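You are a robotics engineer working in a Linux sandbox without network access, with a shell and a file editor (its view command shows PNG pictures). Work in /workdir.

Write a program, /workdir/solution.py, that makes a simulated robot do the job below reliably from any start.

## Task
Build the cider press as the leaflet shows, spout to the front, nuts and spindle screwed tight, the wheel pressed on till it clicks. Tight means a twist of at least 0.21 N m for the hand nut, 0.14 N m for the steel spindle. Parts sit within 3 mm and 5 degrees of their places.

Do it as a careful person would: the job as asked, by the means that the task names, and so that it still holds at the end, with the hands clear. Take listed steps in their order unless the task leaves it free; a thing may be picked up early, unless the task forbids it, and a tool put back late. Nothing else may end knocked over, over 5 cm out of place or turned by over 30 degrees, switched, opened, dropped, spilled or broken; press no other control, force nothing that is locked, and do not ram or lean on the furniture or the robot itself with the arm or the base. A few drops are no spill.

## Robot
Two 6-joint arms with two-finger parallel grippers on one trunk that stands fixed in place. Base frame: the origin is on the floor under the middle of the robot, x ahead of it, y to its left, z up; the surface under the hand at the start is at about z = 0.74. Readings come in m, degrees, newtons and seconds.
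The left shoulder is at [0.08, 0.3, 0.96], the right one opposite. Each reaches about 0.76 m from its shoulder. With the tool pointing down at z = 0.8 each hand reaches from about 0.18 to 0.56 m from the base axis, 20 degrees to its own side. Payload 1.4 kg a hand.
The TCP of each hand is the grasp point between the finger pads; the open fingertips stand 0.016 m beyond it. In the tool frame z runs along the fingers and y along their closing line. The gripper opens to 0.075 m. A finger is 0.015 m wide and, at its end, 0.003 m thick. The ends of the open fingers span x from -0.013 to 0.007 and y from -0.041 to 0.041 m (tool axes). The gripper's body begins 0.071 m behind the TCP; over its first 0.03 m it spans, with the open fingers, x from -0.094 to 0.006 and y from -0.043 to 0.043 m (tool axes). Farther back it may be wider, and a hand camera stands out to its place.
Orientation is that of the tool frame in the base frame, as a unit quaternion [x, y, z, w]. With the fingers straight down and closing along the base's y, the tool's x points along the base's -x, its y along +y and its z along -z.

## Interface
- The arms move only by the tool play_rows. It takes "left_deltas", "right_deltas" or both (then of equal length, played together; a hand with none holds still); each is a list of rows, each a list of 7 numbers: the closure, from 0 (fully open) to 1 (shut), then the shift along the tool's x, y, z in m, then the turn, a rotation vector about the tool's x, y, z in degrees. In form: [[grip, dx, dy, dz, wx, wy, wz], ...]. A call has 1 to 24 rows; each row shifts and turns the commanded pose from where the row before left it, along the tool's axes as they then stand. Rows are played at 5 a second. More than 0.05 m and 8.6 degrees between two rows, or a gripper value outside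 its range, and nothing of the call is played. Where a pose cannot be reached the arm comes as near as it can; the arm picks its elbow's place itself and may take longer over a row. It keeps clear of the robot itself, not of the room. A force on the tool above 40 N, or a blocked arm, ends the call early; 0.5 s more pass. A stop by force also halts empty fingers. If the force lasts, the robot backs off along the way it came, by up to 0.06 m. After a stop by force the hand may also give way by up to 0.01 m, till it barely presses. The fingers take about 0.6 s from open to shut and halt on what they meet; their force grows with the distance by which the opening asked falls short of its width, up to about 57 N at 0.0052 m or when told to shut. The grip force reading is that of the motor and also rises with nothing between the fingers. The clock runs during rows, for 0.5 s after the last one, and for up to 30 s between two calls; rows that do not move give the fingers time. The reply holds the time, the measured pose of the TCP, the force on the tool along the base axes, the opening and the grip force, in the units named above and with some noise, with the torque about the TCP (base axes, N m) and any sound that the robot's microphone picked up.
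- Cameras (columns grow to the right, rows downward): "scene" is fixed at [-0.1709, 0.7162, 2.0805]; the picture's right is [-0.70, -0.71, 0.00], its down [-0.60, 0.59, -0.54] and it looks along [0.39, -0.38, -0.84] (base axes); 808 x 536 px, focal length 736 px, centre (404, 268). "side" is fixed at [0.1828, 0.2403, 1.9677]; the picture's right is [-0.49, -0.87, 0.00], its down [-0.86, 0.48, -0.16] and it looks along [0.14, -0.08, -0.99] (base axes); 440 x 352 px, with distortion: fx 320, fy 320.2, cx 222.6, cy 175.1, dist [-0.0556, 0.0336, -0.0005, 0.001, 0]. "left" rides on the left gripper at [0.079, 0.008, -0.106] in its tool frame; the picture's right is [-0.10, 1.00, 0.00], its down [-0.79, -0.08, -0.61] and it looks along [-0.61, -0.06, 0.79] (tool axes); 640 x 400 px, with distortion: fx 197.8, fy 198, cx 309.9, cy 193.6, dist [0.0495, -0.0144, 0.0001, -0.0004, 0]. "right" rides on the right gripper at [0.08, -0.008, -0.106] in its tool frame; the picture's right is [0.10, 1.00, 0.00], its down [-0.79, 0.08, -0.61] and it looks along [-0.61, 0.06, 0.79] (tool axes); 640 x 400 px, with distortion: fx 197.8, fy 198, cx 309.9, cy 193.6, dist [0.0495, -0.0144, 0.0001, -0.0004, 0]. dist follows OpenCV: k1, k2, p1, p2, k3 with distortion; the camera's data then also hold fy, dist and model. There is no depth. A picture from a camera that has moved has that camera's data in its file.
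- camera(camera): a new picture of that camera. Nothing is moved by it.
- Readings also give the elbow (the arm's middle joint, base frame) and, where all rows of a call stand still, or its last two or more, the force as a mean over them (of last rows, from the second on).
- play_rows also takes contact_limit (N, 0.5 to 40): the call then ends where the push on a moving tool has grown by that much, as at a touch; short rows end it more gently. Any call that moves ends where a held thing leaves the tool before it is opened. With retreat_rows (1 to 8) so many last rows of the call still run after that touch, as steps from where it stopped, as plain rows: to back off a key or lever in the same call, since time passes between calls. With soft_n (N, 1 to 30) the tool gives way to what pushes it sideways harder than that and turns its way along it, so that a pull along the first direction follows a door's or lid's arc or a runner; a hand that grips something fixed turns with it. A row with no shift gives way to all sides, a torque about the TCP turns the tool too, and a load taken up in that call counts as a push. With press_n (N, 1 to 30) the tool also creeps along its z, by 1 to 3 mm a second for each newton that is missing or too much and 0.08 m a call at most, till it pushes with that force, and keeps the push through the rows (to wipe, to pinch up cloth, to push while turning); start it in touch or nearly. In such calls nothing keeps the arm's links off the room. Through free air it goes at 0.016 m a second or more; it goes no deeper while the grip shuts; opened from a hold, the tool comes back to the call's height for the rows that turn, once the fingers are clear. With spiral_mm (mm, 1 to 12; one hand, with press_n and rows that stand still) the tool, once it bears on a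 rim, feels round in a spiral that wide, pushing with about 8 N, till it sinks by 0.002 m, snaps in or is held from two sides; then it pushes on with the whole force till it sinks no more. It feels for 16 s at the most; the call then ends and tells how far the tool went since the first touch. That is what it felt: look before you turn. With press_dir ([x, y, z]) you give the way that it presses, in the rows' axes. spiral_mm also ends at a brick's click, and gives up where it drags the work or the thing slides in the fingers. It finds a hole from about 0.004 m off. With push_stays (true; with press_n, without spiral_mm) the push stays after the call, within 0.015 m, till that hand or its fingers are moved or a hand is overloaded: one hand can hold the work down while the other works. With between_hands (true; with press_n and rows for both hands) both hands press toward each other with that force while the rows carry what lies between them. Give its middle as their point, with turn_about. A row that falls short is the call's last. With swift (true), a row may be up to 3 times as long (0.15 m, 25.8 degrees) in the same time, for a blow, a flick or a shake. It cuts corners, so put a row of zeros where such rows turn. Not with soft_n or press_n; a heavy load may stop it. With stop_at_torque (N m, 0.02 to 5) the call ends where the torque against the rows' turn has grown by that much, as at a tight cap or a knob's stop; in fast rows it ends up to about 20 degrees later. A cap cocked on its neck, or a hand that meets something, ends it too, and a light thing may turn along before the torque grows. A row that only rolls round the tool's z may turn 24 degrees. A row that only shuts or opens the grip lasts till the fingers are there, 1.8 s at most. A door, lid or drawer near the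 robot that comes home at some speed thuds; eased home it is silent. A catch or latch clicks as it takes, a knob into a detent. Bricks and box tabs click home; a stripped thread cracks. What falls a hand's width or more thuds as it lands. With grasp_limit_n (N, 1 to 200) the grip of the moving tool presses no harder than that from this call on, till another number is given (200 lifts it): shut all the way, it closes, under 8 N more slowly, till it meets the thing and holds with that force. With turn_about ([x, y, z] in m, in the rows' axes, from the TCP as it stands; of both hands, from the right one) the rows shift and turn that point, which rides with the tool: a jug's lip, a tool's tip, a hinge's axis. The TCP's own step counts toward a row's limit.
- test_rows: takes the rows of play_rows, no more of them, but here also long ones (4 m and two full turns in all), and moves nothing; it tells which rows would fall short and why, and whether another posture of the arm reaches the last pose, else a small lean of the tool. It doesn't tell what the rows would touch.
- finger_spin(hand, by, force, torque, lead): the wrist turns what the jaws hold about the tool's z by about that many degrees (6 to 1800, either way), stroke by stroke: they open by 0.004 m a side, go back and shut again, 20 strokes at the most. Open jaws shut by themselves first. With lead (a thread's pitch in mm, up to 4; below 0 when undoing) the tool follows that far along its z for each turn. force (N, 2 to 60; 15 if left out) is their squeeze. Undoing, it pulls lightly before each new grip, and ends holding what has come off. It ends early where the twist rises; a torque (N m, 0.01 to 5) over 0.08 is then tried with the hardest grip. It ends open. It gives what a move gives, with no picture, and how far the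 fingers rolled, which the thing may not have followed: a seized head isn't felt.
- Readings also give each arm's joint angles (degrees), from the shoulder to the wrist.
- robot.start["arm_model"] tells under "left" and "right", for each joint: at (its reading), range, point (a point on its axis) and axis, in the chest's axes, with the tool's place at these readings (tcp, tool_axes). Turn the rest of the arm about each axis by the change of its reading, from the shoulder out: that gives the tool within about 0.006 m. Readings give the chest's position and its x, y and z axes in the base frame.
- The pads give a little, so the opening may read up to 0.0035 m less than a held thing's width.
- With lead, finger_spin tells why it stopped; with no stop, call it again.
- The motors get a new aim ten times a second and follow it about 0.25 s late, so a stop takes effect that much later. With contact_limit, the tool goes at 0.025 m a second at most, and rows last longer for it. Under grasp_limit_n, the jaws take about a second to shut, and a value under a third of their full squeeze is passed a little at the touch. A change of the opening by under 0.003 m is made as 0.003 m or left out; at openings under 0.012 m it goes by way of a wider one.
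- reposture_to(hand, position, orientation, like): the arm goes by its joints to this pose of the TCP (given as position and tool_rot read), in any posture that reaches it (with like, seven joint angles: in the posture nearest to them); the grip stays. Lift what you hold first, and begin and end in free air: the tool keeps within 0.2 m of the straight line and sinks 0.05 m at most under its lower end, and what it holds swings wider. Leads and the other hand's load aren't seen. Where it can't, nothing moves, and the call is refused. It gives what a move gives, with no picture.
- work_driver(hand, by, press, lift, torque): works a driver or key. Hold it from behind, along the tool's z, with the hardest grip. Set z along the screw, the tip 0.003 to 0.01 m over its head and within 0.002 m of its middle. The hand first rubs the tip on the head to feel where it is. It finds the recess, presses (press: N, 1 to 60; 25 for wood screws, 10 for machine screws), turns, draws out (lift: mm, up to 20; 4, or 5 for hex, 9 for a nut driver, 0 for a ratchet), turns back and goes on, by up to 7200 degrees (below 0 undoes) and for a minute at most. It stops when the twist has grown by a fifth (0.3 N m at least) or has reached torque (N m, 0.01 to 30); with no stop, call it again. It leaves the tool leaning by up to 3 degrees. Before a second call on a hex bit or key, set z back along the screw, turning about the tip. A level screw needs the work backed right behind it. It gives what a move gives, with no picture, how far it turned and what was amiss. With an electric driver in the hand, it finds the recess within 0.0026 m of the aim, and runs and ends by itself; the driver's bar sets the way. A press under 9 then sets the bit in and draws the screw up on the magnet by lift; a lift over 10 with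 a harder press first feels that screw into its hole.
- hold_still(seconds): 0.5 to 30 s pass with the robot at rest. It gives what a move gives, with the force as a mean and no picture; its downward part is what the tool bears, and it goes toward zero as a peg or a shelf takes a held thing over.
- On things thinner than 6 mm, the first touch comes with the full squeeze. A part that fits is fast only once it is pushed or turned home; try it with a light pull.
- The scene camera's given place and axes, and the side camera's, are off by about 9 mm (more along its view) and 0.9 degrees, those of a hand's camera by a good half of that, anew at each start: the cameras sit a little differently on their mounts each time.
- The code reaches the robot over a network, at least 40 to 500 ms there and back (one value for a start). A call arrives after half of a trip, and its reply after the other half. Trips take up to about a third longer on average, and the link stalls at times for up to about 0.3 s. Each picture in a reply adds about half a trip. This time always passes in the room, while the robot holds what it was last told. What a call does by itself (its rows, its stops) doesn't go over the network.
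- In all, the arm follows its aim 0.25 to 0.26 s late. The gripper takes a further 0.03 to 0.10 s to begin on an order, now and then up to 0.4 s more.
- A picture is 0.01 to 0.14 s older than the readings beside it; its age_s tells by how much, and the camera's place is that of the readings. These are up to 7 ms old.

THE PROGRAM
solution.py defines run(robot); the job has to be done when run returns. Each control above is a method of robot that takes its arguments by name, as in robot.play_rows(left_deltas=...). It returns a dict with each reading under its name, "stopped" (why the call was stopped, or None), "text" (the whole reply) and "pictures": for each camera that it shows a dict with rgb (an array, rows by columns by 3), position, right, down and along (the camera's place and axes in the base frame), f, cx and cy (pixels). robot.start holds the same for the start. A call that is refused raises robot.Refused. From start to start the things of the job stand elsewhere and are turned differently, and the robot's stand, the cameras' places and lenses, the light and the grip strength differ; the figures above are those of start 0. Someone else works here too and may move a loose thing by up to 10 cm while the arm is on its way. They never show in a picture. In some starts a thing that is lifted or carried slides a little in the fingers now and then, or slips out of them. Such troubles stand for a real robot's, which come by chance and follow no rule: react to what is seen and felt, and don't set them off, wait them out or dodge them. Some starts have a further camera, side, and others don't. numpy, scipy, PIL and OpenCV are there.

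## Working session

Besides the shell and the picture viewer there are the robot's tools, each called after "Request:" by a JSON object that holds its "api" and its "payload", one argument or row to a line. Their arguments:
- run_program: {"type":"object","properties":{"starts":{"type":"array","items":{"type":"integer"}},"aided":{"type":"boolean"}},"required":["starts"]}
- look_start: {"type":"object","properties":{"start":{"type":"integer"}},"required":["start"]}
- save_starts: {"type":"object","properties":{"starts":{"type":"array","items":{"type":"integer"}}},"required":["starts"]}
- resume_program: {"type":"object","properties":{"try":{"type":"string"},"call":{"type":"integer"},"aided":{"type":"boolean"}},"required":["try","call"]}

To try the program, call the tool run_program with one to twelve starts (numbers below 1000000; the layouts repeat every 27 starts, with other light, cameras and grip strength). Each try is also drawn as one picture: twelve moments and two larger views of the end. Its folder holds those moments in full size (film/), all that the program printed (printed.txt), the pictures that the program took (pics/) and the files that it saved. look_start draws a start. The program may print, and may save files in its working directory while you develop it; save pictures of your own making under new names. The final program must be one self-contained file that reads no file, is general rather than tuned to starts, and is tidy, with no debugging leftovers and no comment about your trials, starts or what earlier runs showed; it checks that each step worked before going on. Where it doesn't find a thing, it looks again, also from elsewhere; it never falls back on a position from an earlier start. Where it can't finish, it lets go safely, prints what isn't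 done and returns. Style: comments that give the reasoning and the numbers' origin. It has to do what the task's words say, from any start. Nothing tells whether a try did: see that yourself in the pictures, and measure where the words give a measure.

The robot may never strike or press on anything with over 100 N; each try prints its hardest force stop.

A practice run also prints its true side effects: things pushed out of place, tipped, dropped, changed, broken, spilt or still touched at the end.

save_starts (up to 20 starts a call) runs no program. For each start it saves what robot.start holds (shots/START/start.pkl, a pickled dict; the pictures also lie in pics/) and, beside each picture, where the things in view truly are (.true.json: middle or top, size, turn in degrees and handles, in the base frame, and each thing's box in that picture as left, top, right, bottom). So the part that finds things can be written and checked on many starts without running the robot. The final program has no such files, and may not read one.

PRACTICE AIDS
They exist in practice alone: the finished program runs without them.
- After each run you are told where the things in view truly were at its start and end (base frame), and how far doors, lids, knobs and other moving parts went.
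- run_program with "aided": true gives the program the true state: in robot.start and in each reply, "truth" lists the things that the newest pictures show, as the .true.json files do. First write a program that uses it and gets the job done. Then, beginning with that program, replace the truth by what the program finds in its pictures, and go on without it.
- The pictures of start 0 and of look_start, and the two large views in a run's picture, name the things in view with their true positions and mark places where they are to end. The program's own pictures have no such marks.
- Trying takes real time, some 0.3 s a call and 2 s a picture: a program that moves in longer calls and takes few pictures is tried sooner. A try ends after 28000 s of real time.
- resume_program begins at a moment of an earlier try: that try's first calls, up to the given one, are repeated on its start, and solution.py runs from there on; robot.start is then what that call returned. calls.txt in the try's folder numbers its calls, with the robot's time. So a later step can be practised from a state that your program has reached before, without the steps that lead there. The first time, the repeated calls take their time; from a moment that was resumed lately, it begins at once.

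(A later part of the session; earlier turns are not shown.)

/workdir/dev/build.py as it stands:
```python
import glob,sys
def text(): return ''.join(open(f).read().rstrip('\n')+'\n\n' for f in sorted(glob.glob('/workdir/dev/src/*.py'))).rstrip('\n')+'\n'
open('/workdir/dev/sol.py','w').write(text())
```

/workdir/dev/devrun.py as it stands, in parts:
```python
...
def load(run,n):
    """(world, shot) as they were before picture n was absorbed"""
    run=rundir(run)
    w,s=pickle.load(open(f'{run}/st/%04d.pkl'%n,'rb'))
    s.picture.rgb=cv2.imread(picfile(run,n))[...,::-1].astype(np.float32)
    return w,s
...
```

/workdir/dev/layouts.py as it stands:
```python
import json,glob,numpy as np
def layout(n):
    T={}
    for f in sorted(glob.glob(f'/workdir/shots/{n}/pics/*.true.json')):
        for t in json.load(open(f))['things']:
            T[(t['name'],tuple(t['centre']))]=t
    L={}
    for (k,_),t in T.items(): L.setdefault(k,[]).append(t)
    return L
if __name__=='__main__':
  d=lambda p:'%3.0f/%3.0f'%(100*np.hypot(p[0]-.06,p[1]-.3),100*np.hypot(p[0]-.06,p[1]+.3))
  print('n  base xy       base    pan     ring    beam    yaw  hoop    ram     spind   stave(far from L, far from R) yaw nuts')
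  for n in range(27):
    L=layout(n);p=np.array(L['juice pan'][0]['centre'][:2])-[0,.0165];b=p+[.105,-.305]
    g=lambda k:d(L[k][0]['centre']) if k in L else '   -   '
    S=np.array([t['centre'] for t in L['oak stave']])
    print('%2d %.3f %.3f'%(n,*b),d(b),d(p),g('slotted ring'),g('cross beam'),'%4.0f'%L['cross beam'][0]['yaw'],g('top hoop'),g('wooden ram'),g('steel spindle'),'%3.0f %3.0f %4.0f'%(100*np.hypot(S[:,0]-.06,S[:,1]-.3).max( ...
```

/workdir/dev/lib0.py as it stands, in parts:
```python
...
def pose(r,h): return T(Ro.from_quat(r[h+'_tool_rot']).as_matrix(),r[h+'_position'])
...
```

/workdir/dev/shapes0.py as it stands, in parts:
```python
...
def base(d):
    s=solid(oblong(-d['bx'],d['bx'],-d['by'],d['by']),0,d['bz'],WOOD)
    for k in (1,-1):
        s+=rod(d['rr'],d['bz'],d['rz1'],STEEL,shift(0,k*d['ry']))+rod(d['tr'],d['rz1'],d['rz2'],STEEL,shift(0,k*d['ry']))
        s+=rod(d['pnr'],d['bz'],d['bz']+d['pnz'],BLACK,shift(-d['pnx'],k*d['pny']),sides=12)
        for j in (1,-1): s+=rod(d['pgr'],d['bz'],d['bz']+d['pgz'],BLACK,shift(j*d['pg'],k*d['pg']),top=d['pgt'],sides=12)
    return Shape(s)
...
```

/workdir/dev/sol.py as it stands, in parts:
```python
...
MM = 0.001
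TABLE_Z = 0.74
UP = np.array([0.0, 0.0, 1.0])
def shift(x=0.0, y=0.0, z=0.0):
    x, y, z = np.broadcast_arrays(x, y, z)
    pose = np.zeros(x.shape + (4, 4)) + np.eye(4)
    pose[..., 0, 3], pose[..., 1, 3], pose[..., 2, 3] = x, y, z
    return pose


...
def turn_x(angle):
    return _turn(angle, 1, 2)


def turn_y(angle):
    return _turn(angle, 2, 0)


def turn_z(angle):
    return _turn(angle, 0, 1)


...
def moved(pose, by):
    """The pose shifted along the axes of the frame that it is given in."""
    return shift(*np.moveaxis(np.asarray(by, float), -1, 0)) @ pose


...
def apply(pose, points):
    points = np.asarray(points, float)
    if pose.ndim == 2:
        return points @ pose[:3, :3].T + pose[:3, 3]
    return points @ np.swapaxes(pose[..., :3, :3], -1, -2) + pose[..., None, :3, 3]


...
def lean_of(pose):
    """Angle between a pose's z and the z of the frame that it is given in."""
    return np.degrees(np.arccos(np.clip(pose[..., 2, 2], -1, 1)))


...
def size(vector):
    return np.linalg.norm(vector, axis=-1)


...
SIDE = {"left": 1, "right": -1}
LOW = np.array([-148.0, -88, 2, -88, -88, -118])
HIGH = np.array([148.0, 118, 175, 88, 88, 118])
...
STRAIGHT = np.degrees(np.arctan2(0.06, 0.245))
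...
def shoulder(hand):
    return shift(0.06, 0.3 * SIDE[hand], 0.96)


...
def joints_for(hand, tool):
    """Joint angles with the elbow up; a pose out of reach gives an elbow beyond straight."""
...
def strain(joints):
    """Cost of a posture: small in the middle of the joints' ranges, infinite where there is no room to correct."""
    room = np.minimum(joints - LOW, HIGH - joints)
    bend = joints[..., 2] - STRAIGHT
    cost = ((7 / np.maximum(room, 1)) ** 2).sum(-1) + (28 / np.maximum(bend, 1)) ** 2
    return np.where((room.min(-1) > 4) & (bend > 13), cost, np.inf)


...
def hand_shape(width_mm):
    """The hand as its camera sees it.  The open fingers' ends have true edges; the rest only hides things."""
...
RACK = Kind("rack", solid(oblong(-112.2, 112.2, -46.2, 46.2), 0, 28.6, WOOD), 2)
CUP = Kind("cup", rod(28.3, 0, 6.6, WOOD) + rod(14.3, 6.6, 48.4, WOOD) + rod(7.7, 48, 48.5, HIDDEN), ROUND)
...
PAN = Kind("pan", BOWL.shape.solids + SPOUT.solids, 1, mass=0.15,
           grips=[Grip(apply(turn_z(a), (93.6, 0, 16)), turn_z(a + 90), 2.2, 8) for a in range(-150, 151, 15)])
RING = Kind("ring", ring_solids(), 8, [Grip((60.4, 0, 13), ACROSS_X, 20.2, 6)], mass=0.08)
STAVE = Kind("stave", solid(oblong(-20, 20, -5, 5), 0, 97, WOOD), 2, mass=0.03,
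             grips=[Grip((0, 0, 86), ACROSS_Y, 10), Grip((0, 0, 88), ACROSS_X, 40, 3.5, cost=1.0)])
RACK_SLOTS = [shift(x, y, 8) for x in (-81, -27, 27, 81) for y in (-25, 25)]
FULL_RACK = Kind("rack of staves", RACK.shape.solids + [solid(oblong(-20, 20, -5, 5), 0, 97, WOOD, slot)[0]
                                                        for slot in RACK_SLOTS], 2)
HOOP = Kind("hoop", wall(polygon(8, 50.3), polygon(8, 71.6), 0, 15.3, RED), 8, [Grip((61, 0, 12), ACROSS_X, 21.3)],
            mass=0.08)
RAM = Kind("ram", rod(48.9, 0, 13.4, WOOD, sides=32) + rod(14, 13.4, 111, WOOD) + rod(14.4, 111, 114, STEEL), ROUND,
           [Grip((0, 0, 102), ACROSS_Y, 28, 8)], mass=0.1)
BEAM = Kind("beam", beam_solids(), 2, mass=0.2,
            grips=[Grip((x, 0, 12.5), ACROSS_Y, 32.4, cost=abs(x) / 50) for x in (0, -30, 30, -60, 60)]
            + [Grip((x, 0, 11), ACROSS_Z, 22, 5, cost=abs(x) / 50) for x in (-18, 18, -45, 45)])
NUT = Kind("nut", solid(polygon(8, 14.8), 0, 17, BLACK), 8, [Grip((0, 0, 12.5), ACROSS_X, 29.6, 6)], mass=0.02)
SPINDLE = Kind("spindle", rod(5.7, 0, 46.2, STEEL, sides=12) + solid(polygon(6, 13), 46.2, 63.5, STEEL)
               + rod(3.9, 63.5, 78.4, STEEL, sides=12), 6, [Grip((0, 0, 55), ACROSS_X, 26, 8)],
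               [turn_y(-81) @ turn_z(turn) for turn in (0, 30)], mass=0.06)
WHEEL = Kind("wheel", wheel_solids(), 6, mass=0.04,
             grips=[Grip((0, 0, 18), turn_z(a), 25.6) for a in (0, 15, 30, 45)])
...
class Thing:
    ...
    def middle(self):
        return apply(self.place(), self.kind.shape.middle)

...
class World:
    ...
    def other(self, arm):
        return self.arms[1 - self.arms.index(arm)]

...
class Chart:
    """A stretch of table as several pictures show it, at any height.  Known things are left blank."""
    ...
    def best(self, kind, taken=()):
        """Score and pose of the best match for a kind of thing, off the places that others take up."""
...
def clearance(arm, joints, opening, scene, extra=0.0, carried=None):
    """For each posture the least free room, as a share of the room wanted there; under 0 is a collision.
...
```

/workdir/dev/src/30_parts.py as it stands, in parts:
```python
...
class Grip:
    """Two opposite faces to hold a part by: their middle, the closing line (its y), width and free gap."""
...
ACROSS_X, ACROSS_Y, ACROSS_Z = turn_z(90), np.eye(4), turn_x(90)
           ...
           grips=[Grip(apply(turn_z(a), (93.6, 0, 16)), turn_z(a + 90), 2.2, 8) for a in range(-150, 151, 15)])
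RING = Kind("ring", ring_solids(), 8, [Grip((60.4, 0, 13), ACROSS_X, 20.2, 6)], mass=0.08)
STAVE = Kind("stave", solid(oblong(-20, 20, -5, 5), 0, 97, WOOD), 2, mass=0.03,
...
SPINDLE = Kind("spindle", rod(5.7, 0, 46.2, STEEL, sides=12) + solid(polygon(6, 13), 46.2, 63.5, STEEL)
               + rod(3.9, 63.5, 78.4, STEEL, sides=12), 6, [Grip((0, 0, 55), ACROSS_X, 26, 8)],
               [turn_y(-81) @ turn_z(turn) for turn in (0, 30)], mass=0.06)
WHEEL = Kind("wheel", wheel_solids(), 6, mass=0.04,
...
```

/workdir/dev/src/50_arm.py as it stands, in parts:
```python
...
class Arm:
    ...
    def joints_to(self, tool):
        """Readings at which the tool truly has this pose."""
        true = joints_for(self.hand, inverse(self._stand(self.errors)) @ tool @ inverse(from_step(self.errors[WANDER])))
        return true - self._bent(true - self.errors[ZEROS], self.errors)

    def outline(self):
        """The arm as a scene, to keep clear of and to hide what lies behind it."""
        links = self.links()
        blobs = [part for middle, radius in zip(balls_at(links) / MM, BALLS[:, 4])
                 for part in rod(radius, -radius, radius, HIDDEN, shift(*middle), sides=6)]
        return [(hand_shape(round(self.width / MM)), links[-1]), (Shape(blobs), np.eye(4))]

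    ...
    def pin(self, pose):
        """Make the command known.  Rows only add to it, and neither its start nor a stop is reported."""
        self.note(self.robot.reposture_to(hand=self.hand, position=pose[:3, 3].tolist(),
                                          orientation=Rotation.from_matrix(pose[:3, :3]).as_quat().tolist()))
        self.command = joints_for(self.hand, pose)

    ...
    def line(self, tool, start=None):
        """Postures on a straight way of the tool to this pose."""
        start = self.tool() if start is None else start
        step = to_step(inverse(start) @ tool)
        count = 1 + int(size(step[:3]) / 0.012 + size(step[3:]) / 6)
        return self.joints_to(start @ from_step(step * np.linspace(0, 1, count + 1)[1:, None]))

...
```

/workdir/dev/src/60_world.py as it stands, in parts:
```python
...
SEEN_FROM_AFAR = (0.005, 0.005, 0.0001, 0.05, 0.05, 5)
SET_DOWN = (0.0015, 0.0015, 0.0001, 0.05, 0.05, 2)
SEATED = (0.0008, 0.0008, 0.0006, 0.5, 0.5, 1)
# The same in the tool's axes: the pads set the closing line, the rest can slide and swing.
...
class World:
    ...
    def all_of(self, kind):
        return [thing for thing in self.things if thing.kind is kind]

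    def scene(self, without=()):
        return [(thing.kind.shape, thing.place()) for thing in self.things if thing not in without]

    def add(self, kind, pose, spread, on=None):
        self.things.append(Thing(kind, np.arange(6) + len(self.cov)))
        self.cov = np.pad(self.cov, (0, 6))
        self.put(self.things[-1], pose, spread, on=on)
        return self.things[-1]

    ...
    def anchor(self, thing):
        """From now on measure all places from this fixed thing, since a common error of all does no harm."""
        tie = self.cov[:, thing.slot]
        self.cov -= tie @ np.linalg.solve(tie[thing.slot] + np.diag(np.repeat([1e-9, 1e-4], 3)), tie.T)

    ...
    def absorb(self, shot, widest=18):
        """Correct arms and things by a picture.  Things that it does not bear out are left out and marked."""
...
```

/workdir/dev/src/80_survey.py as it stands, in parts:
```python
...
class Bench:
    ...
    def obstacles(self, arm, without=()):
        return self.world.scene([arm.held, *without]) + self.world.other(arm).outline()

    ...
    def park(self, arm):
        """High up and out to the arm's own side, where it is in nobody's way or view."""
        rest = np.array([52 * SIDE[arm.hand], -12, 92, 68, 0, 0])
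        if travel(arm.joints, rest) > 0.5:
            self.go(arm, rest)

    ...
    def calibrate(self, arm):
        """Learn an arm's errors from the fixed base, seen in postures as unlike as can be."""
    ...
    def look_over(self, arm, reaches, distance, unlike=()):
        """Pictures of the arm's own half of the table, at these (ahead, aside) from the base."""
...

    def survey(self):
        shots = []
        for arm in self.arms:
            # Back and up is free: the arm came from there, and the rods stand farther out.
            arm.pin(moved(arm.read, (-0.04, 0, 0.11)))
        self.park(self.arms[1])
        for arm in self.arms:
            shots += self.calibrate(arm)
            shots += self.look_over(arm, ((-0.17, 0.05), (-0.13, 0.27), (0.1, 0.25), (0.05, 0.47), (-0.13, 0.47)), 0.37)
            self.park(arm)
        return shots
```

View /workdir/tmp/a.png

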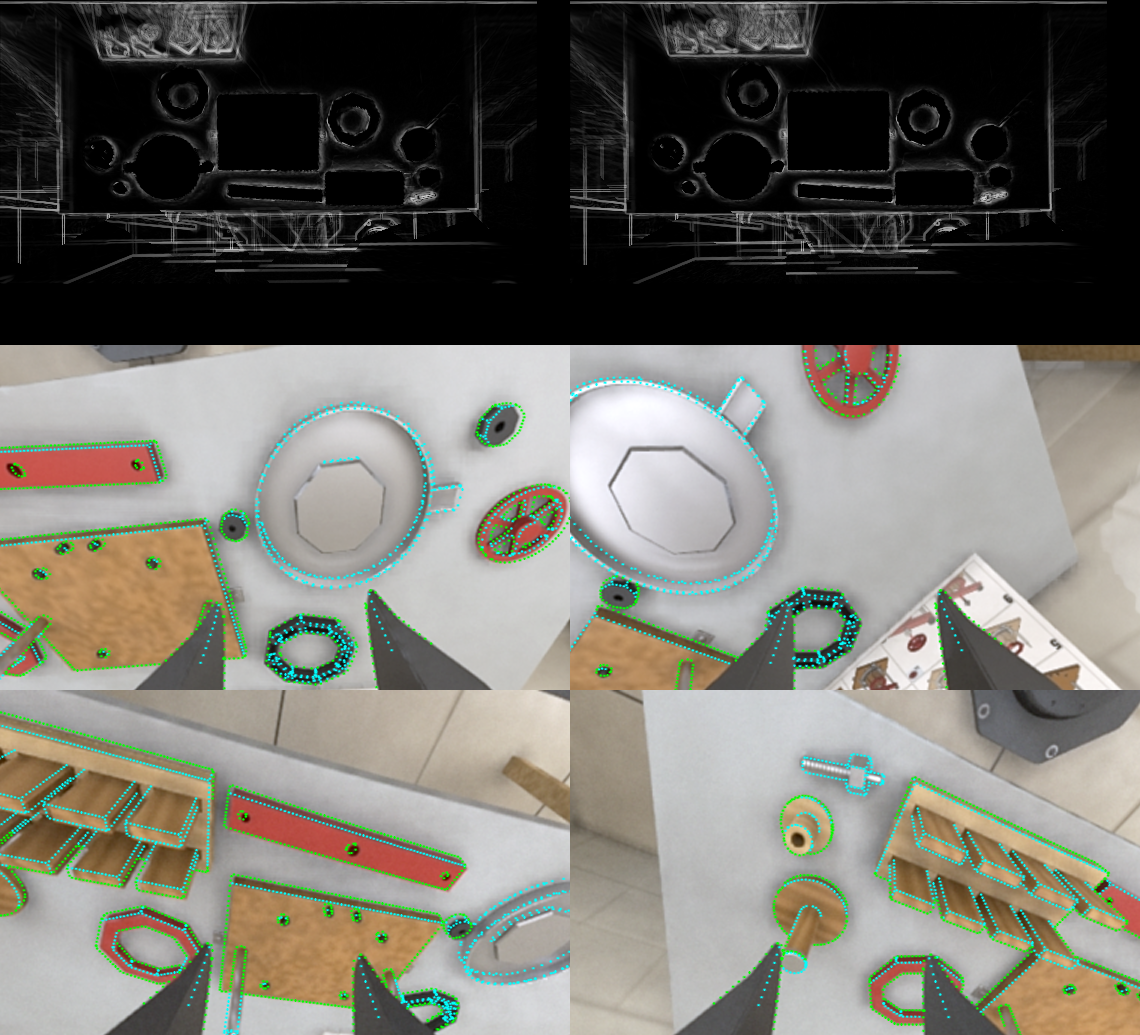

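```bash
cd /workdir/dev; cat > src/75_holds.py <<'E'
# --------------------------------------------------------------------------------------
# Choosing how to hold a part.  Upright the tool reaches only 0.49 m, so it has to lean, and it
# can lean only about the closing line.  A hold must suit both ends of the part's way.
# --------------------------------------------------------------------------------------

# The middle of the pads lies this far beyond the TCP; a hand comes in along its fingers from this far.
PAD, STANDOFF = 0.008, 0.04
# Above this cost a way is cramped enough to be worth setting the part down for another hold.
AWKWARD = 7.0


@functools.cache
def holds_of(kind):
    """Every way to hold a kind of part: the grip of each, and the tool's pose in the part's frame."""
    turns = (turn_y(np.arange(0, 360, 6))[:, None] @ turn_z(np.array([0, 180]))).reshape(-1, 4, 4) @ shift(z=-PAD)
    return np.repeat(kind.grips, len(turns)), np.concatenate([grip.pose @ turns for grip in kind.grips])


def lean_cost(tools):
    """The more a tool leans, the longer is the lever of a downward push on its soft wrist."""
    return 0.3 * (lean_of(tools @ turn_x(180)) / 45) ** 2


def effort(arm, kind, tools, grips, pose, rise, scene):
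    """Cost of each tool pose at a part that has this pose: coming in, backing off, and lifting by `rise`."""
    cost = lean_cost(tools) + [grip.cost / 2 for grip in grips]
    hardest, least = np.zeros(len(tools)), np.full(len(tools), np.inf)
    for back, up in ((0, 0), (STANDOFF, 0), (0, rise), (STANDOFF / 2, 0), (0, rise / 2)):
        left = np.flatnonzero(np.isfinite(hardest) & (least > 0.55))
        if not len(left):
            break
        joints = arm.joints_to(moved(tools[left] @ shift(z=-back), up * UP))
        hardest[left] = np.maximum(hardest[left], strain(joints))
        for grip in set(grips[left]):
            own = np.isfinite(hardest[left]) & (grips[left] == grip)
            if own.any():
                room = clearance(arm, joints[own], grip.width if up else grip.opening,
                                 scene + [(kind.shape, pose)] * (not up))
                least[left[own]] = np.minimum(least[left[own]], room)
    return np.where(least > 0.55, cost + hardest + 2 * np.maximum(1.6 - least, 0) ** 2, np.inf)


class Site:
    """A pose at which an arm takes or leaves a part, with the cost and the tool's best pose for each hold."""

    def __init__(self, arm, kind, pose, rise, scene, chosen=None):
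        grips, holds = holds_of(kind)
        self.arm, self.pose = arm, pose
        tools = (pose @ kind.alike)[:, None] @ holds
        # The calibration shifts the joints by a few degrees at most, so the plain model can sort out the rest.
        plain = joints_for(arm.hand, tools)
        worth = ((plain > LOW - 2) & (plain < HIGH + 2)).all(-1) & (plain[..., 2] > STRAIGHT + 0.1)
        turn, hold = np.nonzero(worth if chosen is None else worth & chosen)
        costs = np.full(worth.shape, np.inf)
        costs[turn, hold] = effort(arm, kind, tools[turn, hold], grips[hold], pose, rise, scene)
        self.cost, self.turn = costs.min(0), costs.argmin(0)
E
python - <<'E'
p='src/50_arm.py';s=open(p).read()
s=s.replace('''    def outline(self):
        """The arm as a scene, to keep clear of and to hide what lies behind it."""
        links = self.links()
''','''    def outline(self, joints=None, width=None):
        """The arm as a scene, to keep clear of and to hide what lies behind it."""
        links = self.links(joints)
''').replace("hand_shape(round(self.width / MM)), links[-1])","hand_shape(round((width or self.width) / MM)), links[-1])")
open(p,'w').write(s)
p='src/80_survey.py';s=open(p).read()
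a=s.index("    def survey(self")
s=s[:a]+'''    def add(self, kind, pose):
        if kind is FULL_RACK:
            rack = self.world.add(RACK, pose, SEEN_FROM_AFAR)
            for slot in RACK_SLOTS:
                self.world.add(STAVE, pose @ shift(*slot[:3, 3] * MM), SEATED, on=rack)
        else:
            self.world.add(kind, pose, ROLLING if kind is SPINDLE else SEEN_FROM_AFAR)

    def survey(self):
        shots = []
        for arm in self.arms:
            # Back and up is free: the arm came from there, and the rods stand farther out.
            arm.pin(moved(arm.read, (-0.04, 0, 0.11)))
        self.park(self.arms[1])
        for arm in self.arms:
            shots += self.calibrate(arm)
            shots += self.look_over(arm, ((-0.17, 0.05), (-0.13, 0.27), (0.1, 0.25), (0.05, 0.47), (-0.13, 0.47)), 0.37)
            self.park(arm)
        self.world.anchor(self.base)
        # Steel is grey like the table and known only by edges, so it is sought when the rest can be left out.
        for kinds in ((FULL_RACK, BEAM, HOOP, RING, RAM, WHEEL, CUP, NUT, NUT), (PAN,), (SPINDLE,)):
            chart = Chart(shots, self.world.scene(), self.base.pose[:3, 3] - (0.03, 0, 0), (0.26, 0.64))
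            for kind in kinds:
                self.add(kind, chart.best(kind, self.world.scene())[1])
            for shot in shots:
                self.world.absorb(shot, 8)
        for arm in self.arms:
            arm.floor = TABLE_Z
        return shots
'''
open(p,'w').write(s)
p='src/60_world.py';s=open(p).read()
s=s.replace("SET_DOWN = ","ROLLING = (0.005, 0.005, 0.003, 8, 8, 8)\nSET_DOWN = ").replace("SEATED = (0.0008, 0.0008, 0.0006, 0.5, 0.5, 1)","SEATED = (0.0006, 0.0006, 0.0004, 0.5, 0.5, 0.8)")
open(p,'w').write(s)
E
python build.py; cat > ideal.py <<'E'
"""Ideal worlds from the truth of the 27 layouts, for planner tests."""
from devrun import *
from layouts import layout
class Dummy:
    def __init__(s,n): s.start=pickle.load(open(f'/workdir/shots/{n}/start.pkl','rb'))
def ideal(n,cls=None):
    L=layout(n);b=(cls or Bench)(Dummy(n));w=b.world
    p=np.array(L['juice pan'][0]['centre'][:2])-[0,.0165];B=p+[.105,-.305]
    b.base.pose=shift(*B,TABLE_Z);b.add(PAN,shift(*p,TABLE_Z)@turn_z(-90))
    at=lambda t,dy=0:shift(*t['centre'][:2],TABLE_Z)@turn_z(t['yaw']+dy)
    S=L['oak stave'];c=np.mean([t['centre'][:2] for t in S],0);b.add(FULL_RACK,shift(*c,TABLE_Z)@turn_z(S[0]['yaw']))
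    for k,nm in((BEAM,'cross beam'),(HOOP,'top hoop'),(RING,'slotted ring'),(RAM,'wooden ram'),(NUT,'hand nut')):
        for t in L.get(nm,[]): b.add(k,at(t))
    for t in L.get('steel spindle',[]):
        q=turn_z(t['yaw'])@SPINDLE.rests[0];b.add(SPINDLE,moved(q,np.r_[t['centre'][:2],TABLE_Z]-apply(q,SPINDLE.shape.middle)*[1,1,0]))
    b.add(WHEEL,shift(B[0]-.06,B[1]+.514,TABLE_Z))
    for a in b.arms: a.floor=TABLE_Z;a.joints=np.array([52*SIDE[a.hand],-12,92,68,0,0.])
    return b
E
cat > t12.py <<'E'
from ideal import *
S=lambda x,y,z:shift(x*MM,y*MM,z*MM)
for n in map(int,sys.argv[1:]):
    b=ideal(n);w=b.world;B=b.base.pose;out=[];t0=time.time()
    for kind,goal,rise in ((PAN,B@S(0,0,19.8),.02),(RING,B@S(0,0,22.6),.03),(HOOP,B@S(0,0,116),.02),(RAM,B@S(0,0,27.2),.115),(BEAM,B@S(0,0,163.8)@turn_z(90),.05),(NUT,B@S(0,122.4,184),.03),(NUT,B@S(0,-122.4,184),.03),(SPINDLE,B@S(0,0,184),.012),(WHEEL,B@S(0,0,205),.025)):
        if kind is HOOP:
            for k,st in enumerate(w.all_of(STAVE)): st.pose=B@turn_z(45*k)@S(60,0,26.6)@turn_z(90)
        ths=[x for x in w.all_of(kind) if not x.seated]
        if not ths: out.append(kind.name+' ?');continue
        th=ths[0];r=[]
        for a in b.arms:
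            sc=b.obstacles(a,[th]);tk=Site(a,kind,th.pose,.02,sc);gv=Site(a,kind,goal,rise,sc);r.append('%4.1f/%4.1f/%4.1f'%(tk.cost.min(),gv.cost.min(),(tk.cost+gv.cost).min()))
        out.append('%s %s'%(kind.name[:3],'|'.join(r).replace(' inf','-').replace(' ','')));th.pose=goal;th.seated=True
    print(n,'%.2f,%.1f'%tuple(B[:2,3]),'  '.join(out),'%.0fs'%(time.time()-t0),flush=True)
E
(python t12.py $(seq 0 2 26) > ../tmp/e.txt &  python t12.py $(seq 1 2 26) > ../tmp/o.txt; wait); sort -n ../tmp/e.txt ../tmp/o.txt
```

```text
0 0.49,0.1 pan 0.1/0.2/0.4|-/0.5/-  rin 0.4/2.4/3.4|-/-/-  hoo -/0.3/-|0.2/0.6/1.0  ram -/0.4/-|0.2/0.7/1.2  bea 0.1/1.2/1.7|0.2/1.4/-  nut 0.2/0.3/0.6|-/1.1/-  nut 0.1/0.5/0.9|3.2/0.5/3.7  spi -/0.4/-|-/0.7/-  whe 0.3/-/-|-/-/- 4s
1 0.49,0.2 pan 0.1/0.2/0.5|-/0.6/-  rin 0.4/2.4/3.4|-/-/-  hoo -/0.3/-|0.4/0.7/1.3  ram -/0.4/-|0.4/0.8/1.4  bea 0.1/1.2/1.5|0.3/1.7/-  nut 0.2/0.3/0.5|-/2.6/-  nut 0.1/0.5/0.8|3.1/0.5/3.7  spi -/0.4/-|-/0.9/-  whe 0.3/-/-|-/-/- 4s
2 0.60,0.1 pan 0.2/0.4/0.9|-/0.9/-  rin 0.6/2.8/-|-/-/-  hoo -/0.5/-|0.5/0.9/3.0  ram -/0.6/-|0.3/1.1/1.9  bea 0.2/3.3/-|0.4/2.6/-  nut 0.3/0.5/0.9|-/-/-  nut 0.1/0.8/2.6|1.7/0.7/2.6  spi -/0.7/-|-/1.1/-  whe 0.4/-/-|-/-/- 3s
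3 0.49,0.1 pan 0.1/0.2/0.5|-/0.4/-  rin 0.3/2.3/3.1|-/2.8/-  hoo -/0.3/-|0.3/0.4/0.8  ram -/0.5/-|0.4/0.6/1.1  bea 0.2/1.1/2.0|0.2/1.2/2.6  nut 0.1/0.4/0.6|-/0.9/-  nut 0.1/0.6/1.1|0.5/0.4/1.0  spi -/0.5/-|-/0.6/-  whe 0.2/-/-|-/-/- 4s
4 0.59,0.1 pan 0.2/0.4/1.1|-/0.6/-  rin 0.9/2.8/-|-/-/-  hoo -/0.5/-|0.4/0.7/2.0  ram -/0.7/-|0.5/0.9/1.6  bea 0.6/3.4/-|0.6/2.9/-  nut 0.2/0.6/1.0|-/2.4/-  nut 0.1/0.9/-|0.7/0.7/1.6  spi -/0.7/-|-/0.9/-  whe 0.4/-/-|-/-/- 3s
5 0.59,0.0 pan 0.2/0.5/1.1|-/0.5/-  rin 1.1/-/-|-/-/-  hoo -/0.6/-|0.4/0.6/1.4  ram -/0.8/-|0.5/0.8/1.4  bea 0.3/3.6/-|0.3/3.6/-  nut 0.2/0.6/1.1|-/1.1/-  nut 0.2/1.1/-|0.5/0.6/1.2  spi -/0.8/-|-/0.8/-  whe 0.3/-/-|-/-/- 3s
6 0.59,0.1 pan 0.2/0.4/0.9|-/0.8/-  rin 0.7/2.8/-|-/-/-  hoo -/0.5/-|-/0.9/-  ram -/0.6/-|0.4/1.1/1.9  bea 0.2/3.3/-|0.4/2.6/-  nut 0.2/0.5/0.9|-/-/-  nut 0.1/0.8/2.5|1.6/0.7/2.5  spi -/0.7/-|-/1.0/-  whe 0.4/-/-|-/-/- 3s
7 0.55,0.2 pan 0.1/0.2/0.6|-/0.9/-  rin 0.5/2.5/-|-/-/-  hoo -/0.3/-|0.4/0.9/2.8  ram -/0.5/-|0.5/1.1/1.8  bea 0.1/3.4/-|0.7/2.7/-  nut 0.2/0.4/0.7|-/-/-  nut 0.1/0.6/1.0|-/0.7/-  spi -/0.5/-|-/1.0/-  whe 0.4/-/-|-/-/- 3s
8 0.65,0.1 pan 0.2/0.6/2.2|-/0.8/-  rin -/-/-|-/-/-  hoo -/0.7/-|-/1.1/-  ram -/0.9/-|0.7/1.2/2.1  bea 0.3/2.8/-|0.4/2.6/-  nut 0.2/0.7/1.7|-/-/-  nut 0.2/1.3/-|1.6/0.9/3.9  spi -/0.9/-|-/1.1/-  whe 0.5/-/-|-/-/- 2s
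9 0.55,0.1 pan 0.1/0.3/0.6|-/0.6/-  rin 0.6/2.5/-|-/-/-  hoo -/0.4/-|2.6/0.7/3.3  ram -/0.5/-|0.4/0.8/1.5  bea 0.2/2.6/-|0.3/3.2/-  nut 0.2/0.4/0.7|-/2.3/-  nut 0.1/0.7/1.2|1.7/0.6/2.3  spi -/0.5/-|-/0.9/-  whe 0.3/-/-|-/-/- 3s
10 0.64,-0.0 pan 0.2/0.7/1.9|-/0.6/-  rin 1.8/-/-|-/-/-  hoo -/0.8/-|0.9/0.7/2.6  ram -/1.0/-|0.9/1.0/1.9  bea 0.7/2.7/-|0.3/2.7/-  nut 0.2/0.8/2.1|-/1.9/-  nut 0.2/2.2/-|0.5/0.7/2.1  spi -/1.0/-|-/0.9/-  whe 0.4/-/-|-/-/- 2s
11 0.55,0.0 pan 0.1/0.4/0.8|5.1/0.4/-  rin 0.4/2.7/5.3|-/2.7/-  hoo -/0.5/-|1.2/0.5/1.6  ram -/0.6/-|0.7/0.6/1.3  bea 0.3/1.9/-|0.2/1.9/-  nut 0.1/0.5/0.8|-/0.9/-  nut 0.1/0.9/4.8|0.4/0.5/0.9  spi -/0.6/-|-/0.6/-  whe 0.3/-/-|-/-/- 3s
12 0.59,0.1 pan 0.2/0.4/0.9|-/0.7/-  rin 0.7/2.8/-|-/-/-  hoo -/0.5/-|-/0.9/-  ram -/0.6/-|0.5/1.1/1.9  bea 0.2/3.3/-|0.4/2.6/-  nut 0.3/0.5/0.9|-/-/-  nut 0.2/0.8/2.5|2.7/0.7/3.6  spi -/0.7/-|-/1.0/-  whe 0.4/-/-|-/-/- 3s
13 0.59,0.2 pan 0.2/0.3/1.3|-/-/-  rin -/2.7/-|-/-/-  hoo -/0.4/-|1.3/4.7/-  ram -/0.6/-|0.4/5.7/6.6  bea 0.2/3.1/-|0.6/2.6/-  nut 0.3/0.5/0.9|-/-/-  nut 0.1/0.7/1.3|-/0.9/-  spi -/0.6/-|-/1.6/-  whe 0.6/-/-|-/-/- 3s
14 0.65,0.1 pan 0.2/0.6/2.2|-/0.8/-  rin 2.0/-/-|-/-/-  hoo -/0.7/-|0.5/1.1/5.4  ram -/0.9/-|0.7/1.2/2.1  bea 0.6/2.8/-|0.4/2.6/-  nut 0.2/0.7/1.7|-/-/-  nut 0.2/1.3/-|2.3/0.9/4.6  spi -/0.9/-|-/1.1/-  whe 0.5/-/-|-/-/- 2s
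15 0.49,0.1 pan 0.1/0.2/0.5|-/0.4/-  rin 0.3/2.3/2.9|-/2.8/-  hoo -/0.3/-|0.5/0.4/1.0  ram -/0.5/-|0.4/0.6/1.1  bea 0.2/1.1/2.6|0.2/1.2/4.2  nut 0.1/0.4/0.6|-/0.9/-  nut 0.1/0.6/1.1|0.5/0.4/0.9  spi -/0.5/-|-/0.6/-  whe 0.2/-/-|-/-/- 4s
16 0.59,0.1 pan 0.2/0.4/1.1|-/0.6/-  rin 0.6/2.8/-|-/-/-  hoo -/0.5/-|0.6/0.7/1.7  ram -/0.7/-|0.6/0.9/1.6  bea 0.3/3.4/-|0.3/2.9/-  nut 0.2/0.6/1.0|-/2.4/-  nut 0.2/0.9/-|0.7/0.7/1.7  spi -/0.7/-|-/0.9/-  whe 0.4/-/-|-/-/- 3s
17 0.49,0.1 pan 0.1/0.2/0.4|-/0.5/-  rin 0.4/2.4/3.4|-/-/-  hoo -/0.3/-|0.3/0.6/1.0  ram -/0.4/-|0.5/0.7/1.3  bea 0.5/1.2/1.9|0.5/1.4/-  nut 0.2/0.3/0.6|-/1.1/-  nut 0.1/0.5/1.0|0.9/0.5/1.3  spi -/0.4/-|-/0.7/-  whe 0.3/-/-|-/-/- 4s
18 0.59,0.2 pan 0.2/0.3/1.0|-/1.8/-  rin 0.7/2.9/-|-/-/-  hoo -/0.4/-|0.7/1.6/-  ram -/0.6/-|0.4/1.8/2.6  bea 0.5/3.3/-|0.8/2.6/-  nut 0.3/0.5/0.9|-/-/-  nut 0.1/0.7/2.0|-/0.8/-  spi -/0.6/-|-/1.3/-  whe 0.5/-/-|-/-/- 3s
19 0.49,0.1 pan 0.1/0.2/0.5|-/0.4/-  rin 0.3/2.3/3.3|-/2.8/-  hoo -/0.3/-|1.0/0.4/1.5  ram -/0.5/-|0.3/0.6/1.0  bea 0.2/1.1/1.9|0.2/1.2/4.2  nut 0.1/0.4/0.6|-/0.9/-  nut 0.1/0.6/1.1|0.6/0.4/1.0  spi -/0.5/-|-/0.6/-  whe 0.2/-/-|-/-/- 4s
20 0.55,0.1 pan 0.1/0.3/0.6|-/0.5/-  rin 0.4/2.5/6.8|-/-/-  hoo -/0.4/-|0.3/0.6/1.0  ram -/0.6/-|0.4/0.7/1.3  bea 0.2/2.0/-|0.3/2.2/-  nut 0.5/0.4/1.9|-/1.0/-  nut 0.1/0.7/2.1|0.5/0.5/1.0  spi -/0.6/-|-/0.7/-  whe 0.3/-/-|-/-/- 4s
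21 0.59,0.1 pan 0.2/0.4/0.9|-/0.9/-  rin 0.7/2.8/-|-/-/-  hoo -/0.5/-|0.4/0.9/3.0  ram -/0.6/-|0.5/1.1/1.9  bea 0.6/3.3/-|0.7/2.6/-  nut 0.2/0.5/0.9|-/-/-  nut 0.1/0.8/2.5|1.6/0.7/2.4  spi -/0.7/-|-/1.0/-  whe 0.4/-/-|-/-/- 3s
22 0.59,0.1 pan 0.2/0.4/0.9|-/0.9/-  rin 0.6/2.8/-|-/-/-  hoo -/0.5/-|3.1/0.9/4.7  ram -/0.6/-|1.0/1.1/2.1  bea 0.2/3.3/-|0.5/2.6/-  nut 0.2/0.5/0.9|-/-/-  nut 0.1/0.8/2.5|1.9/0.7/2.7  spi -/0.7/-|-/1.0/-  whe 0.4/-/-|-/-/- 3s
23 0.59,0.0 pan 0.2/0.5/1.1|-/0.5/-  rin 0.6/-/-|-/-/-  hoo -/0.6/-|0.8/0.6/1.4  ram -/0.8/-|0.7/0.8/1.5  bea 0.2/3.6/-|0.2/3.6/-  nut 0.2/0.6/1.1|-/1.1/-  nut 0.2/1.1/-|0.5/0.6/1.2  spi -/0.8/-|-/0.8/-  whe 0.3/-/-|-/-/- 3s
24 0.49,0.2 pan 0.1/0.2/0.5|-/0.6/-  rin 0.4/2.4/3.1|-/-/-  hoo -/0.3/-|1.8/0.7/2.6  ram -/0.4/-|0.6/0.8/1.5  bea 0.1/1.2/1.5|0.3/1.7/-  nut 1.6/0.3/2.6|-/2.6/-  nut 0.1/0.5/0.8|2.6/0.5/3.1  spi -/0.4/-|-/0.9/-  whe 0.3/-/-|-/-/- 4s
25 0.59,0.2 pan 0.2/0.3/1.3|-/-/-  rin 1.6/2.7/-|-/-/-  hoo -/0.4/-|1.0/4.7/-  ram -/0.6/-|0.6/5.7/6.6  bea 0.2/3.1/-|0.6/2.6/-  nut 0.3/0.5/0.9|-/-/-  nut 0.1/0.7/1.3|-/0.9/-  spi -/0.6/-|-/1.6/-  whe 0.6/-/-|-/-/- 2s
26 0.49,0.1 pan 0.1/0.2/0.4|-/0.5/-  rin 0.4/2.4/4.3|-/-/-  hoo -/0.3/-|0.3/0.6/1.0  ram -/0.4/-|0.3/0.7/1.2  bea 0.1/1.2/1.7|0.3/1.4/-  nut 0.2/0.3/0.6|-/1.1/-  nut 0.1/0.5/1.0|0.7/0.5/1.1  spi -/0.4/-|-/0.7/-  whe 0.3/-/-|-/-/- 4s
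```

```bash
cd /workdir/dev; python - <<'E'
p='src/30_parts.py';s=open(p).read()
s=s.replace("[Grip((60.4, 0, 13), ACROSS_X, 20.2, 6)]","[Grip((60.4, 0, 15), ACROSS_X, 20.2, 5)]")
s=s.replace('''6, [Grip((0, 0, 55), ACROSS_X, 26, 8)],
               [turn_y(-81) @ turn_z(turn) for turn in (0, 30)], mass=0.06)''','''6,
               [Grip((0, 0, 55), ACROSS_X, 26, 8), Grip((0, 0, 55), ACROSS_Y, 30, 6, cost=0.5)], [turn_y(-81)], mass=0.06)''')
open(p,'w').write(s)
E
python build.py; cat > t13.py <<'E'
from ideal import *
S=lambda x,y,z:shift(x*MM,y*MM,z*MM)
for n in map(int,sys.argv[1:]):
    b=ideal(n);w=b.world;B=b.base.pose;out=[];t0=time.time()
    w.all_of(PAN)[0].pose=B@S(0,0,19.8);w.all_of(RING)[0].pose=B@S(0,0,22.6)
    out.append('ring %.1f'%min(Site(a,RING,B@S(0,0,22.6),.03,b.obstacles(a,w.all_of(RING))).cost.min() for a in b.arms))
    slots=[B@turn_z(45*k)@S(60,0,26.6)@turn_z(90) for k in range(8)]
    left=w.all_of(STAVE)
    worst=[min(Site(a,STAVE,slots[k],.03,b.obstacles(a)+[(STAVE.shape,slots[j]) for j in range(8) if j!=k]).cost.min() for a in b.arms) for k in range(8)]
    for k in np.argsort(-np.minimum(worst,99),kind='stable'):
        opts=[]
        for a in b.arms:
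            gv=Site(a,STAVE,slots[k],.03,b.obstacles(a))
            for st in left:
                tk=Site(a,STAVE,st.pose,.03,b.obstacles(a,[st]),np.isfinite(gv.cost));c=tk.cost+gv.cost
                opts.append((c.min()-5*size(st.middle()-shoulder(w.other(a).hand)[:3,3]),c.min(),a.hand[0],c.argmin(),st))
        _,c,h,hold,st=min(opts,key=lambda o:o[0]);T=st.pose@holds_of(STAVE)[1][hold]
        out.append('%d%s%s%.0f:%.1f'%(k,h,'tw'[hold//120],lean_of(T@turn_x(180)),c));left.remove(st);st.pose=slots[k]
    print(n,'%.2f,%.1f'%tuple(B[:2,3]),' '.join(out),'worst',np.round(worst,1),'%.0fs'%(time.time()-t0),flush=True)
E
(python t13.py $(seq 0 2 26) > ../tmp/e.txt &  python t13.py $(seq 1 2 26) > ../tmp/o.txt; wait); sort -n ../tmp/e.txt ../tmp/o.txt
```

```text
0 0.49,0.1 ring 0.2 7rt36:3.1 0lt48:1.6 6rt36:1.0 1lt30:0.7 2lt36:0.8 3rt42:1.1 4rt36:1.4 5lt30:0.7 worst [1.3 0.4 0.4 0.3 0.3 0.3 0.4 2.5] 3s
1 0.49,0.2 ring 0.2 0lt42:1.8 7lt30:1.3 6rt42:1.4 1lt30:0.8 2lt36:0.7 4rt48:1.2 3rt42:1.6 5lt30:0.7 worst [1.4 0.4 0.3 0.3 0.3 0.3 0.4 1. ] 3s
2 0.60,0.1 ring 0.4 0lw54:3.2 7lt180:inf 1lt36:4.7 4lt48:1.7 6rt54:1.8 3rt48:2.7 2lt180:inf 5lt180:inf worst [inf 4.  0.5 0.7 0.8 0.5 0.7 inf] 2s
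3 0.49,0.1 ring 0.3 0rw48:3.2 7rt30:1.2 6rt36:0.9 3rt30:1.1 1lt30:0.9 2lt42:1.0 4rt30:0.9 5lt42:1.0 worst [1.7 0.4 0.4 0.4 0.4 0.3 0.5 0.8] 3s
4 0.59,0.1 ring 0.5 0rw66:4.6 1lt180:inf 7lt180:inf 3rt42:2.1 6rt42:1.9 4rt48:4.6 5lt180:inf 2lt180:inf worst [inf inf 0.5 1.1 0.9 0.5 1.  inf] 2s
5 0.59,0.0 ring 0.6 0rw60:3.6 1lt180:inf 7lt180:inf 4rt42:2.1 3rt36:1.4 5lt180:inf 6rt36:1.6 2lt180:inf worst [inf inf 0.6 0.6 1.3 0.6 0.6 inf] 2s
6 0.59,0.1 ring 0.4 0lw54:3.3 7lt180:inf 1lt36:4.3 4lt48:1.6 6rt48:2.2 3rt48:2.8 2lt180:inf 5lt180:inf worst [inf 3.5 0.5 0.7 0.8 0.5 0.7 inf] 2s
7 0.55,0.2 ring 0.3 0lw42:2.8 7lt180:inf 1lt30:1.0 6rt54:1.6 4rt54:1.9 2lt42:1.1 3lt36:1.0 5lt42:1.1 worst [inf 0.6 0.4 0.4 0.4 0.3 0.4 inf] 2s
8 0.65,0.1 ring 0.7 0lt180:inf 1lt180:inf 4rw54:3.3 7lt180:inf 3rt48:4.8 6rt54:2.0 5lt180:inf 2lt180:inf worst [inf inf 0.9 4.2 inf 0.9 3.4 inf] 1s
9 0.55,0.1 ring 0.3 0lw54:3.2 7lt180:inf 1lt180:inf 6rt42:1.4 4rt48:1.6 3rt42:1.9 2lt180:inf 5lt180:inf worst [inf 0.7 0.4 0.5 0.5 0.4 0.5 inf] 2s
10 0.64,-0.0 ring 0.9 0rw66:4.4 1lt180:inf 4rw48:3.0 7lt180:inf 5lt180:inf 2rt60:5.4 3rt48:2.1 6rt42:2.8 worst [inf inf 1.3 1.3 inf 1.3 1.3 inf] 2s
11 0.55,0.0 ring 0.4 0rw54:3.2 7rt36:2.9 1lt180:inf 4rt30:1.2 3rt36:1.0 5rt42:2.1 6rt36:1.0 2rt42:2.5 worst [inf 2.4 0.5 0.5 0.6 0.5 0.5 2.4] 3s
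12 0.59,0.1 ring 0.4 0lw54:3.4 7lt180:inf 1lt180:inf 4rw54:3.3 6rt54:1.8 3rt48:2.7 2lt180:inf 5lt180:inf worst [inf 3.5 0.5 0.7 0.8 0.5 0.7 inf] 2s
13 0.59,0.2 ring 0.3 0lw42:3.0 7lt180:inf 1lt36:3.4 4lt42:1.7 6lt42:1.1 3lt42:1.6 2lt42:1.6 5lt48:4.1 worst [inf 2.9 0.4 0.5 1.  0.4 0.5 inf] 2s
14 0.65,0.1 ring 0.7 0lw66:4.2 1lt180:inf 4rw54:3.3 7lt180:inf 3rt48:5.4 6rt54:3.3 5lt180:inf 2lt180:inf worst [inf inf 0.9 4.2 inf 0.9 3.4 inf] 1s
15 0.49,0.1 ring 0.3 0rw48:3.3 7rt30:1.2 6rt36:0.9 3rt30:1.0 1lt30:1.6 2rt48:1.9 4rt30:1.0 5lt42:1.6 worst [1.7 0.4 0.4 0.4 0.4 0.3 0.5 0.8] 3s
16 0.59,0.1 ring 0.5 0rw66:4.3 1lt180:inf 7lt180:inf 3rt42:1.8 6rt42:2.4 4rt48:2.5 5lt180:inf 2lt180:inf worst [inf inf 0.5 1.1 0.9 0.5 1.  inf] 2s
17 0.49,0.1 ring 0.2 7rt36:3.0 0lt48:1.6 6rt36:1.1 1lt30:0.7 2lt36:0.9 3rt36:1.1 4rt30:1.5 5lt48:1.8 worst [1.3 0.4 0.4 0.3 0.3 0.3 0.4 2.5] 3s
18 0.59,0.2 ring 0.4 0lw48:3.0 7lt180:inf 1lt36:3.4 4lt42:1.5 6lt42:1.2 3lt42:1.9 2lt42:1.6 5lt180:inf worst [inf 2.9 0.4 0.5 0.9 0.4 0.5 inf] 2s
19 0.49,0.1 ring 0.3 0rw48:3.2 7rt30:1.1 6rt36:1.0 3rt30:1.0 1lt30:1.0 2lt42:0.9 4rt24:1.1 5lt42:1.1 worst [1.7 0.4 0.4 0.4 0.4 0.3 0.5 0.8] 3s
20 0.55,0.1 ring 0.4 0rw54:3.8 7rt36:4.0 1lt30:2.3 3rt42:1.0 6rt36:1.1 4rt36:1.6 2lt42:1.6 5lt42:2.3 worst [inf 0.9 0.4 0.6 0.5 0.4 0.6 3.6] 3s
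21 0.59,0.1 ring 0.4 0lw54:3.3 7lt180:inf 1lt36:4.4 4lt48:1.6 6rt48:2.7 3lt48:2.1 2lt180:inf 5lt180:inf worst [inf 3.5 0.5 0.7 0.8 0.5 0.7 inf] 2s
22 0.59,0.1 ring 0.4 0lw54:3.2 7lt180:inf 1lt36:5.3 4rt54:3.1 6rt54:1.6 3rt48:2.8 2lt180:inf 5lt180:inf worst [inf 3.5 0.5 0.7 0.8 0.5 0.7 inf] 2s
23 0.59,0.0 ring 0.6 0rw60:3.7 1lt180:inf 7lt180:inf 4rt48:1.8 3rt36:1.5 5lt180:inf 6rt36:1.6 2lt180:inf worst [inf inf 0.6 0.6 1.3 0.6 0.6 inf] 2s
24 0.49,0.2 ring 0.2 0lt42:1.8 7lt30:1.3 6rt42:1.4 1lt30:0.8 2lt36:0.7 4rt42:1.4 3rt42:2.1 5lt42:1.0 worst [1.4 0.4 0.3 0.3 0.3 0.3 0.4 1. ] 3s
25 0.59,0.2 ring 0.3 0lw42:3.0 7lt180:inf 1lt36:3.5 4lt42:1.9 6lt54:1.4 3lt48:2.1 2lt48:3.0 5lt180:inf worst [inf 2.9 0.4 0.5 1.  0.4 0.5 inf] 2s
26 0.49,0.1 ring 0.2 7rt36:3.0 0lt48:1.6 6rt36:1.0 1lt30:0.7 2lt36:0.9 3rt42:1.1 4rt36:1.3 5lt30:0.7 worst [1.3 0.4 0.4 0.3 0.3 0.3 0.4 2.5] 3s
```

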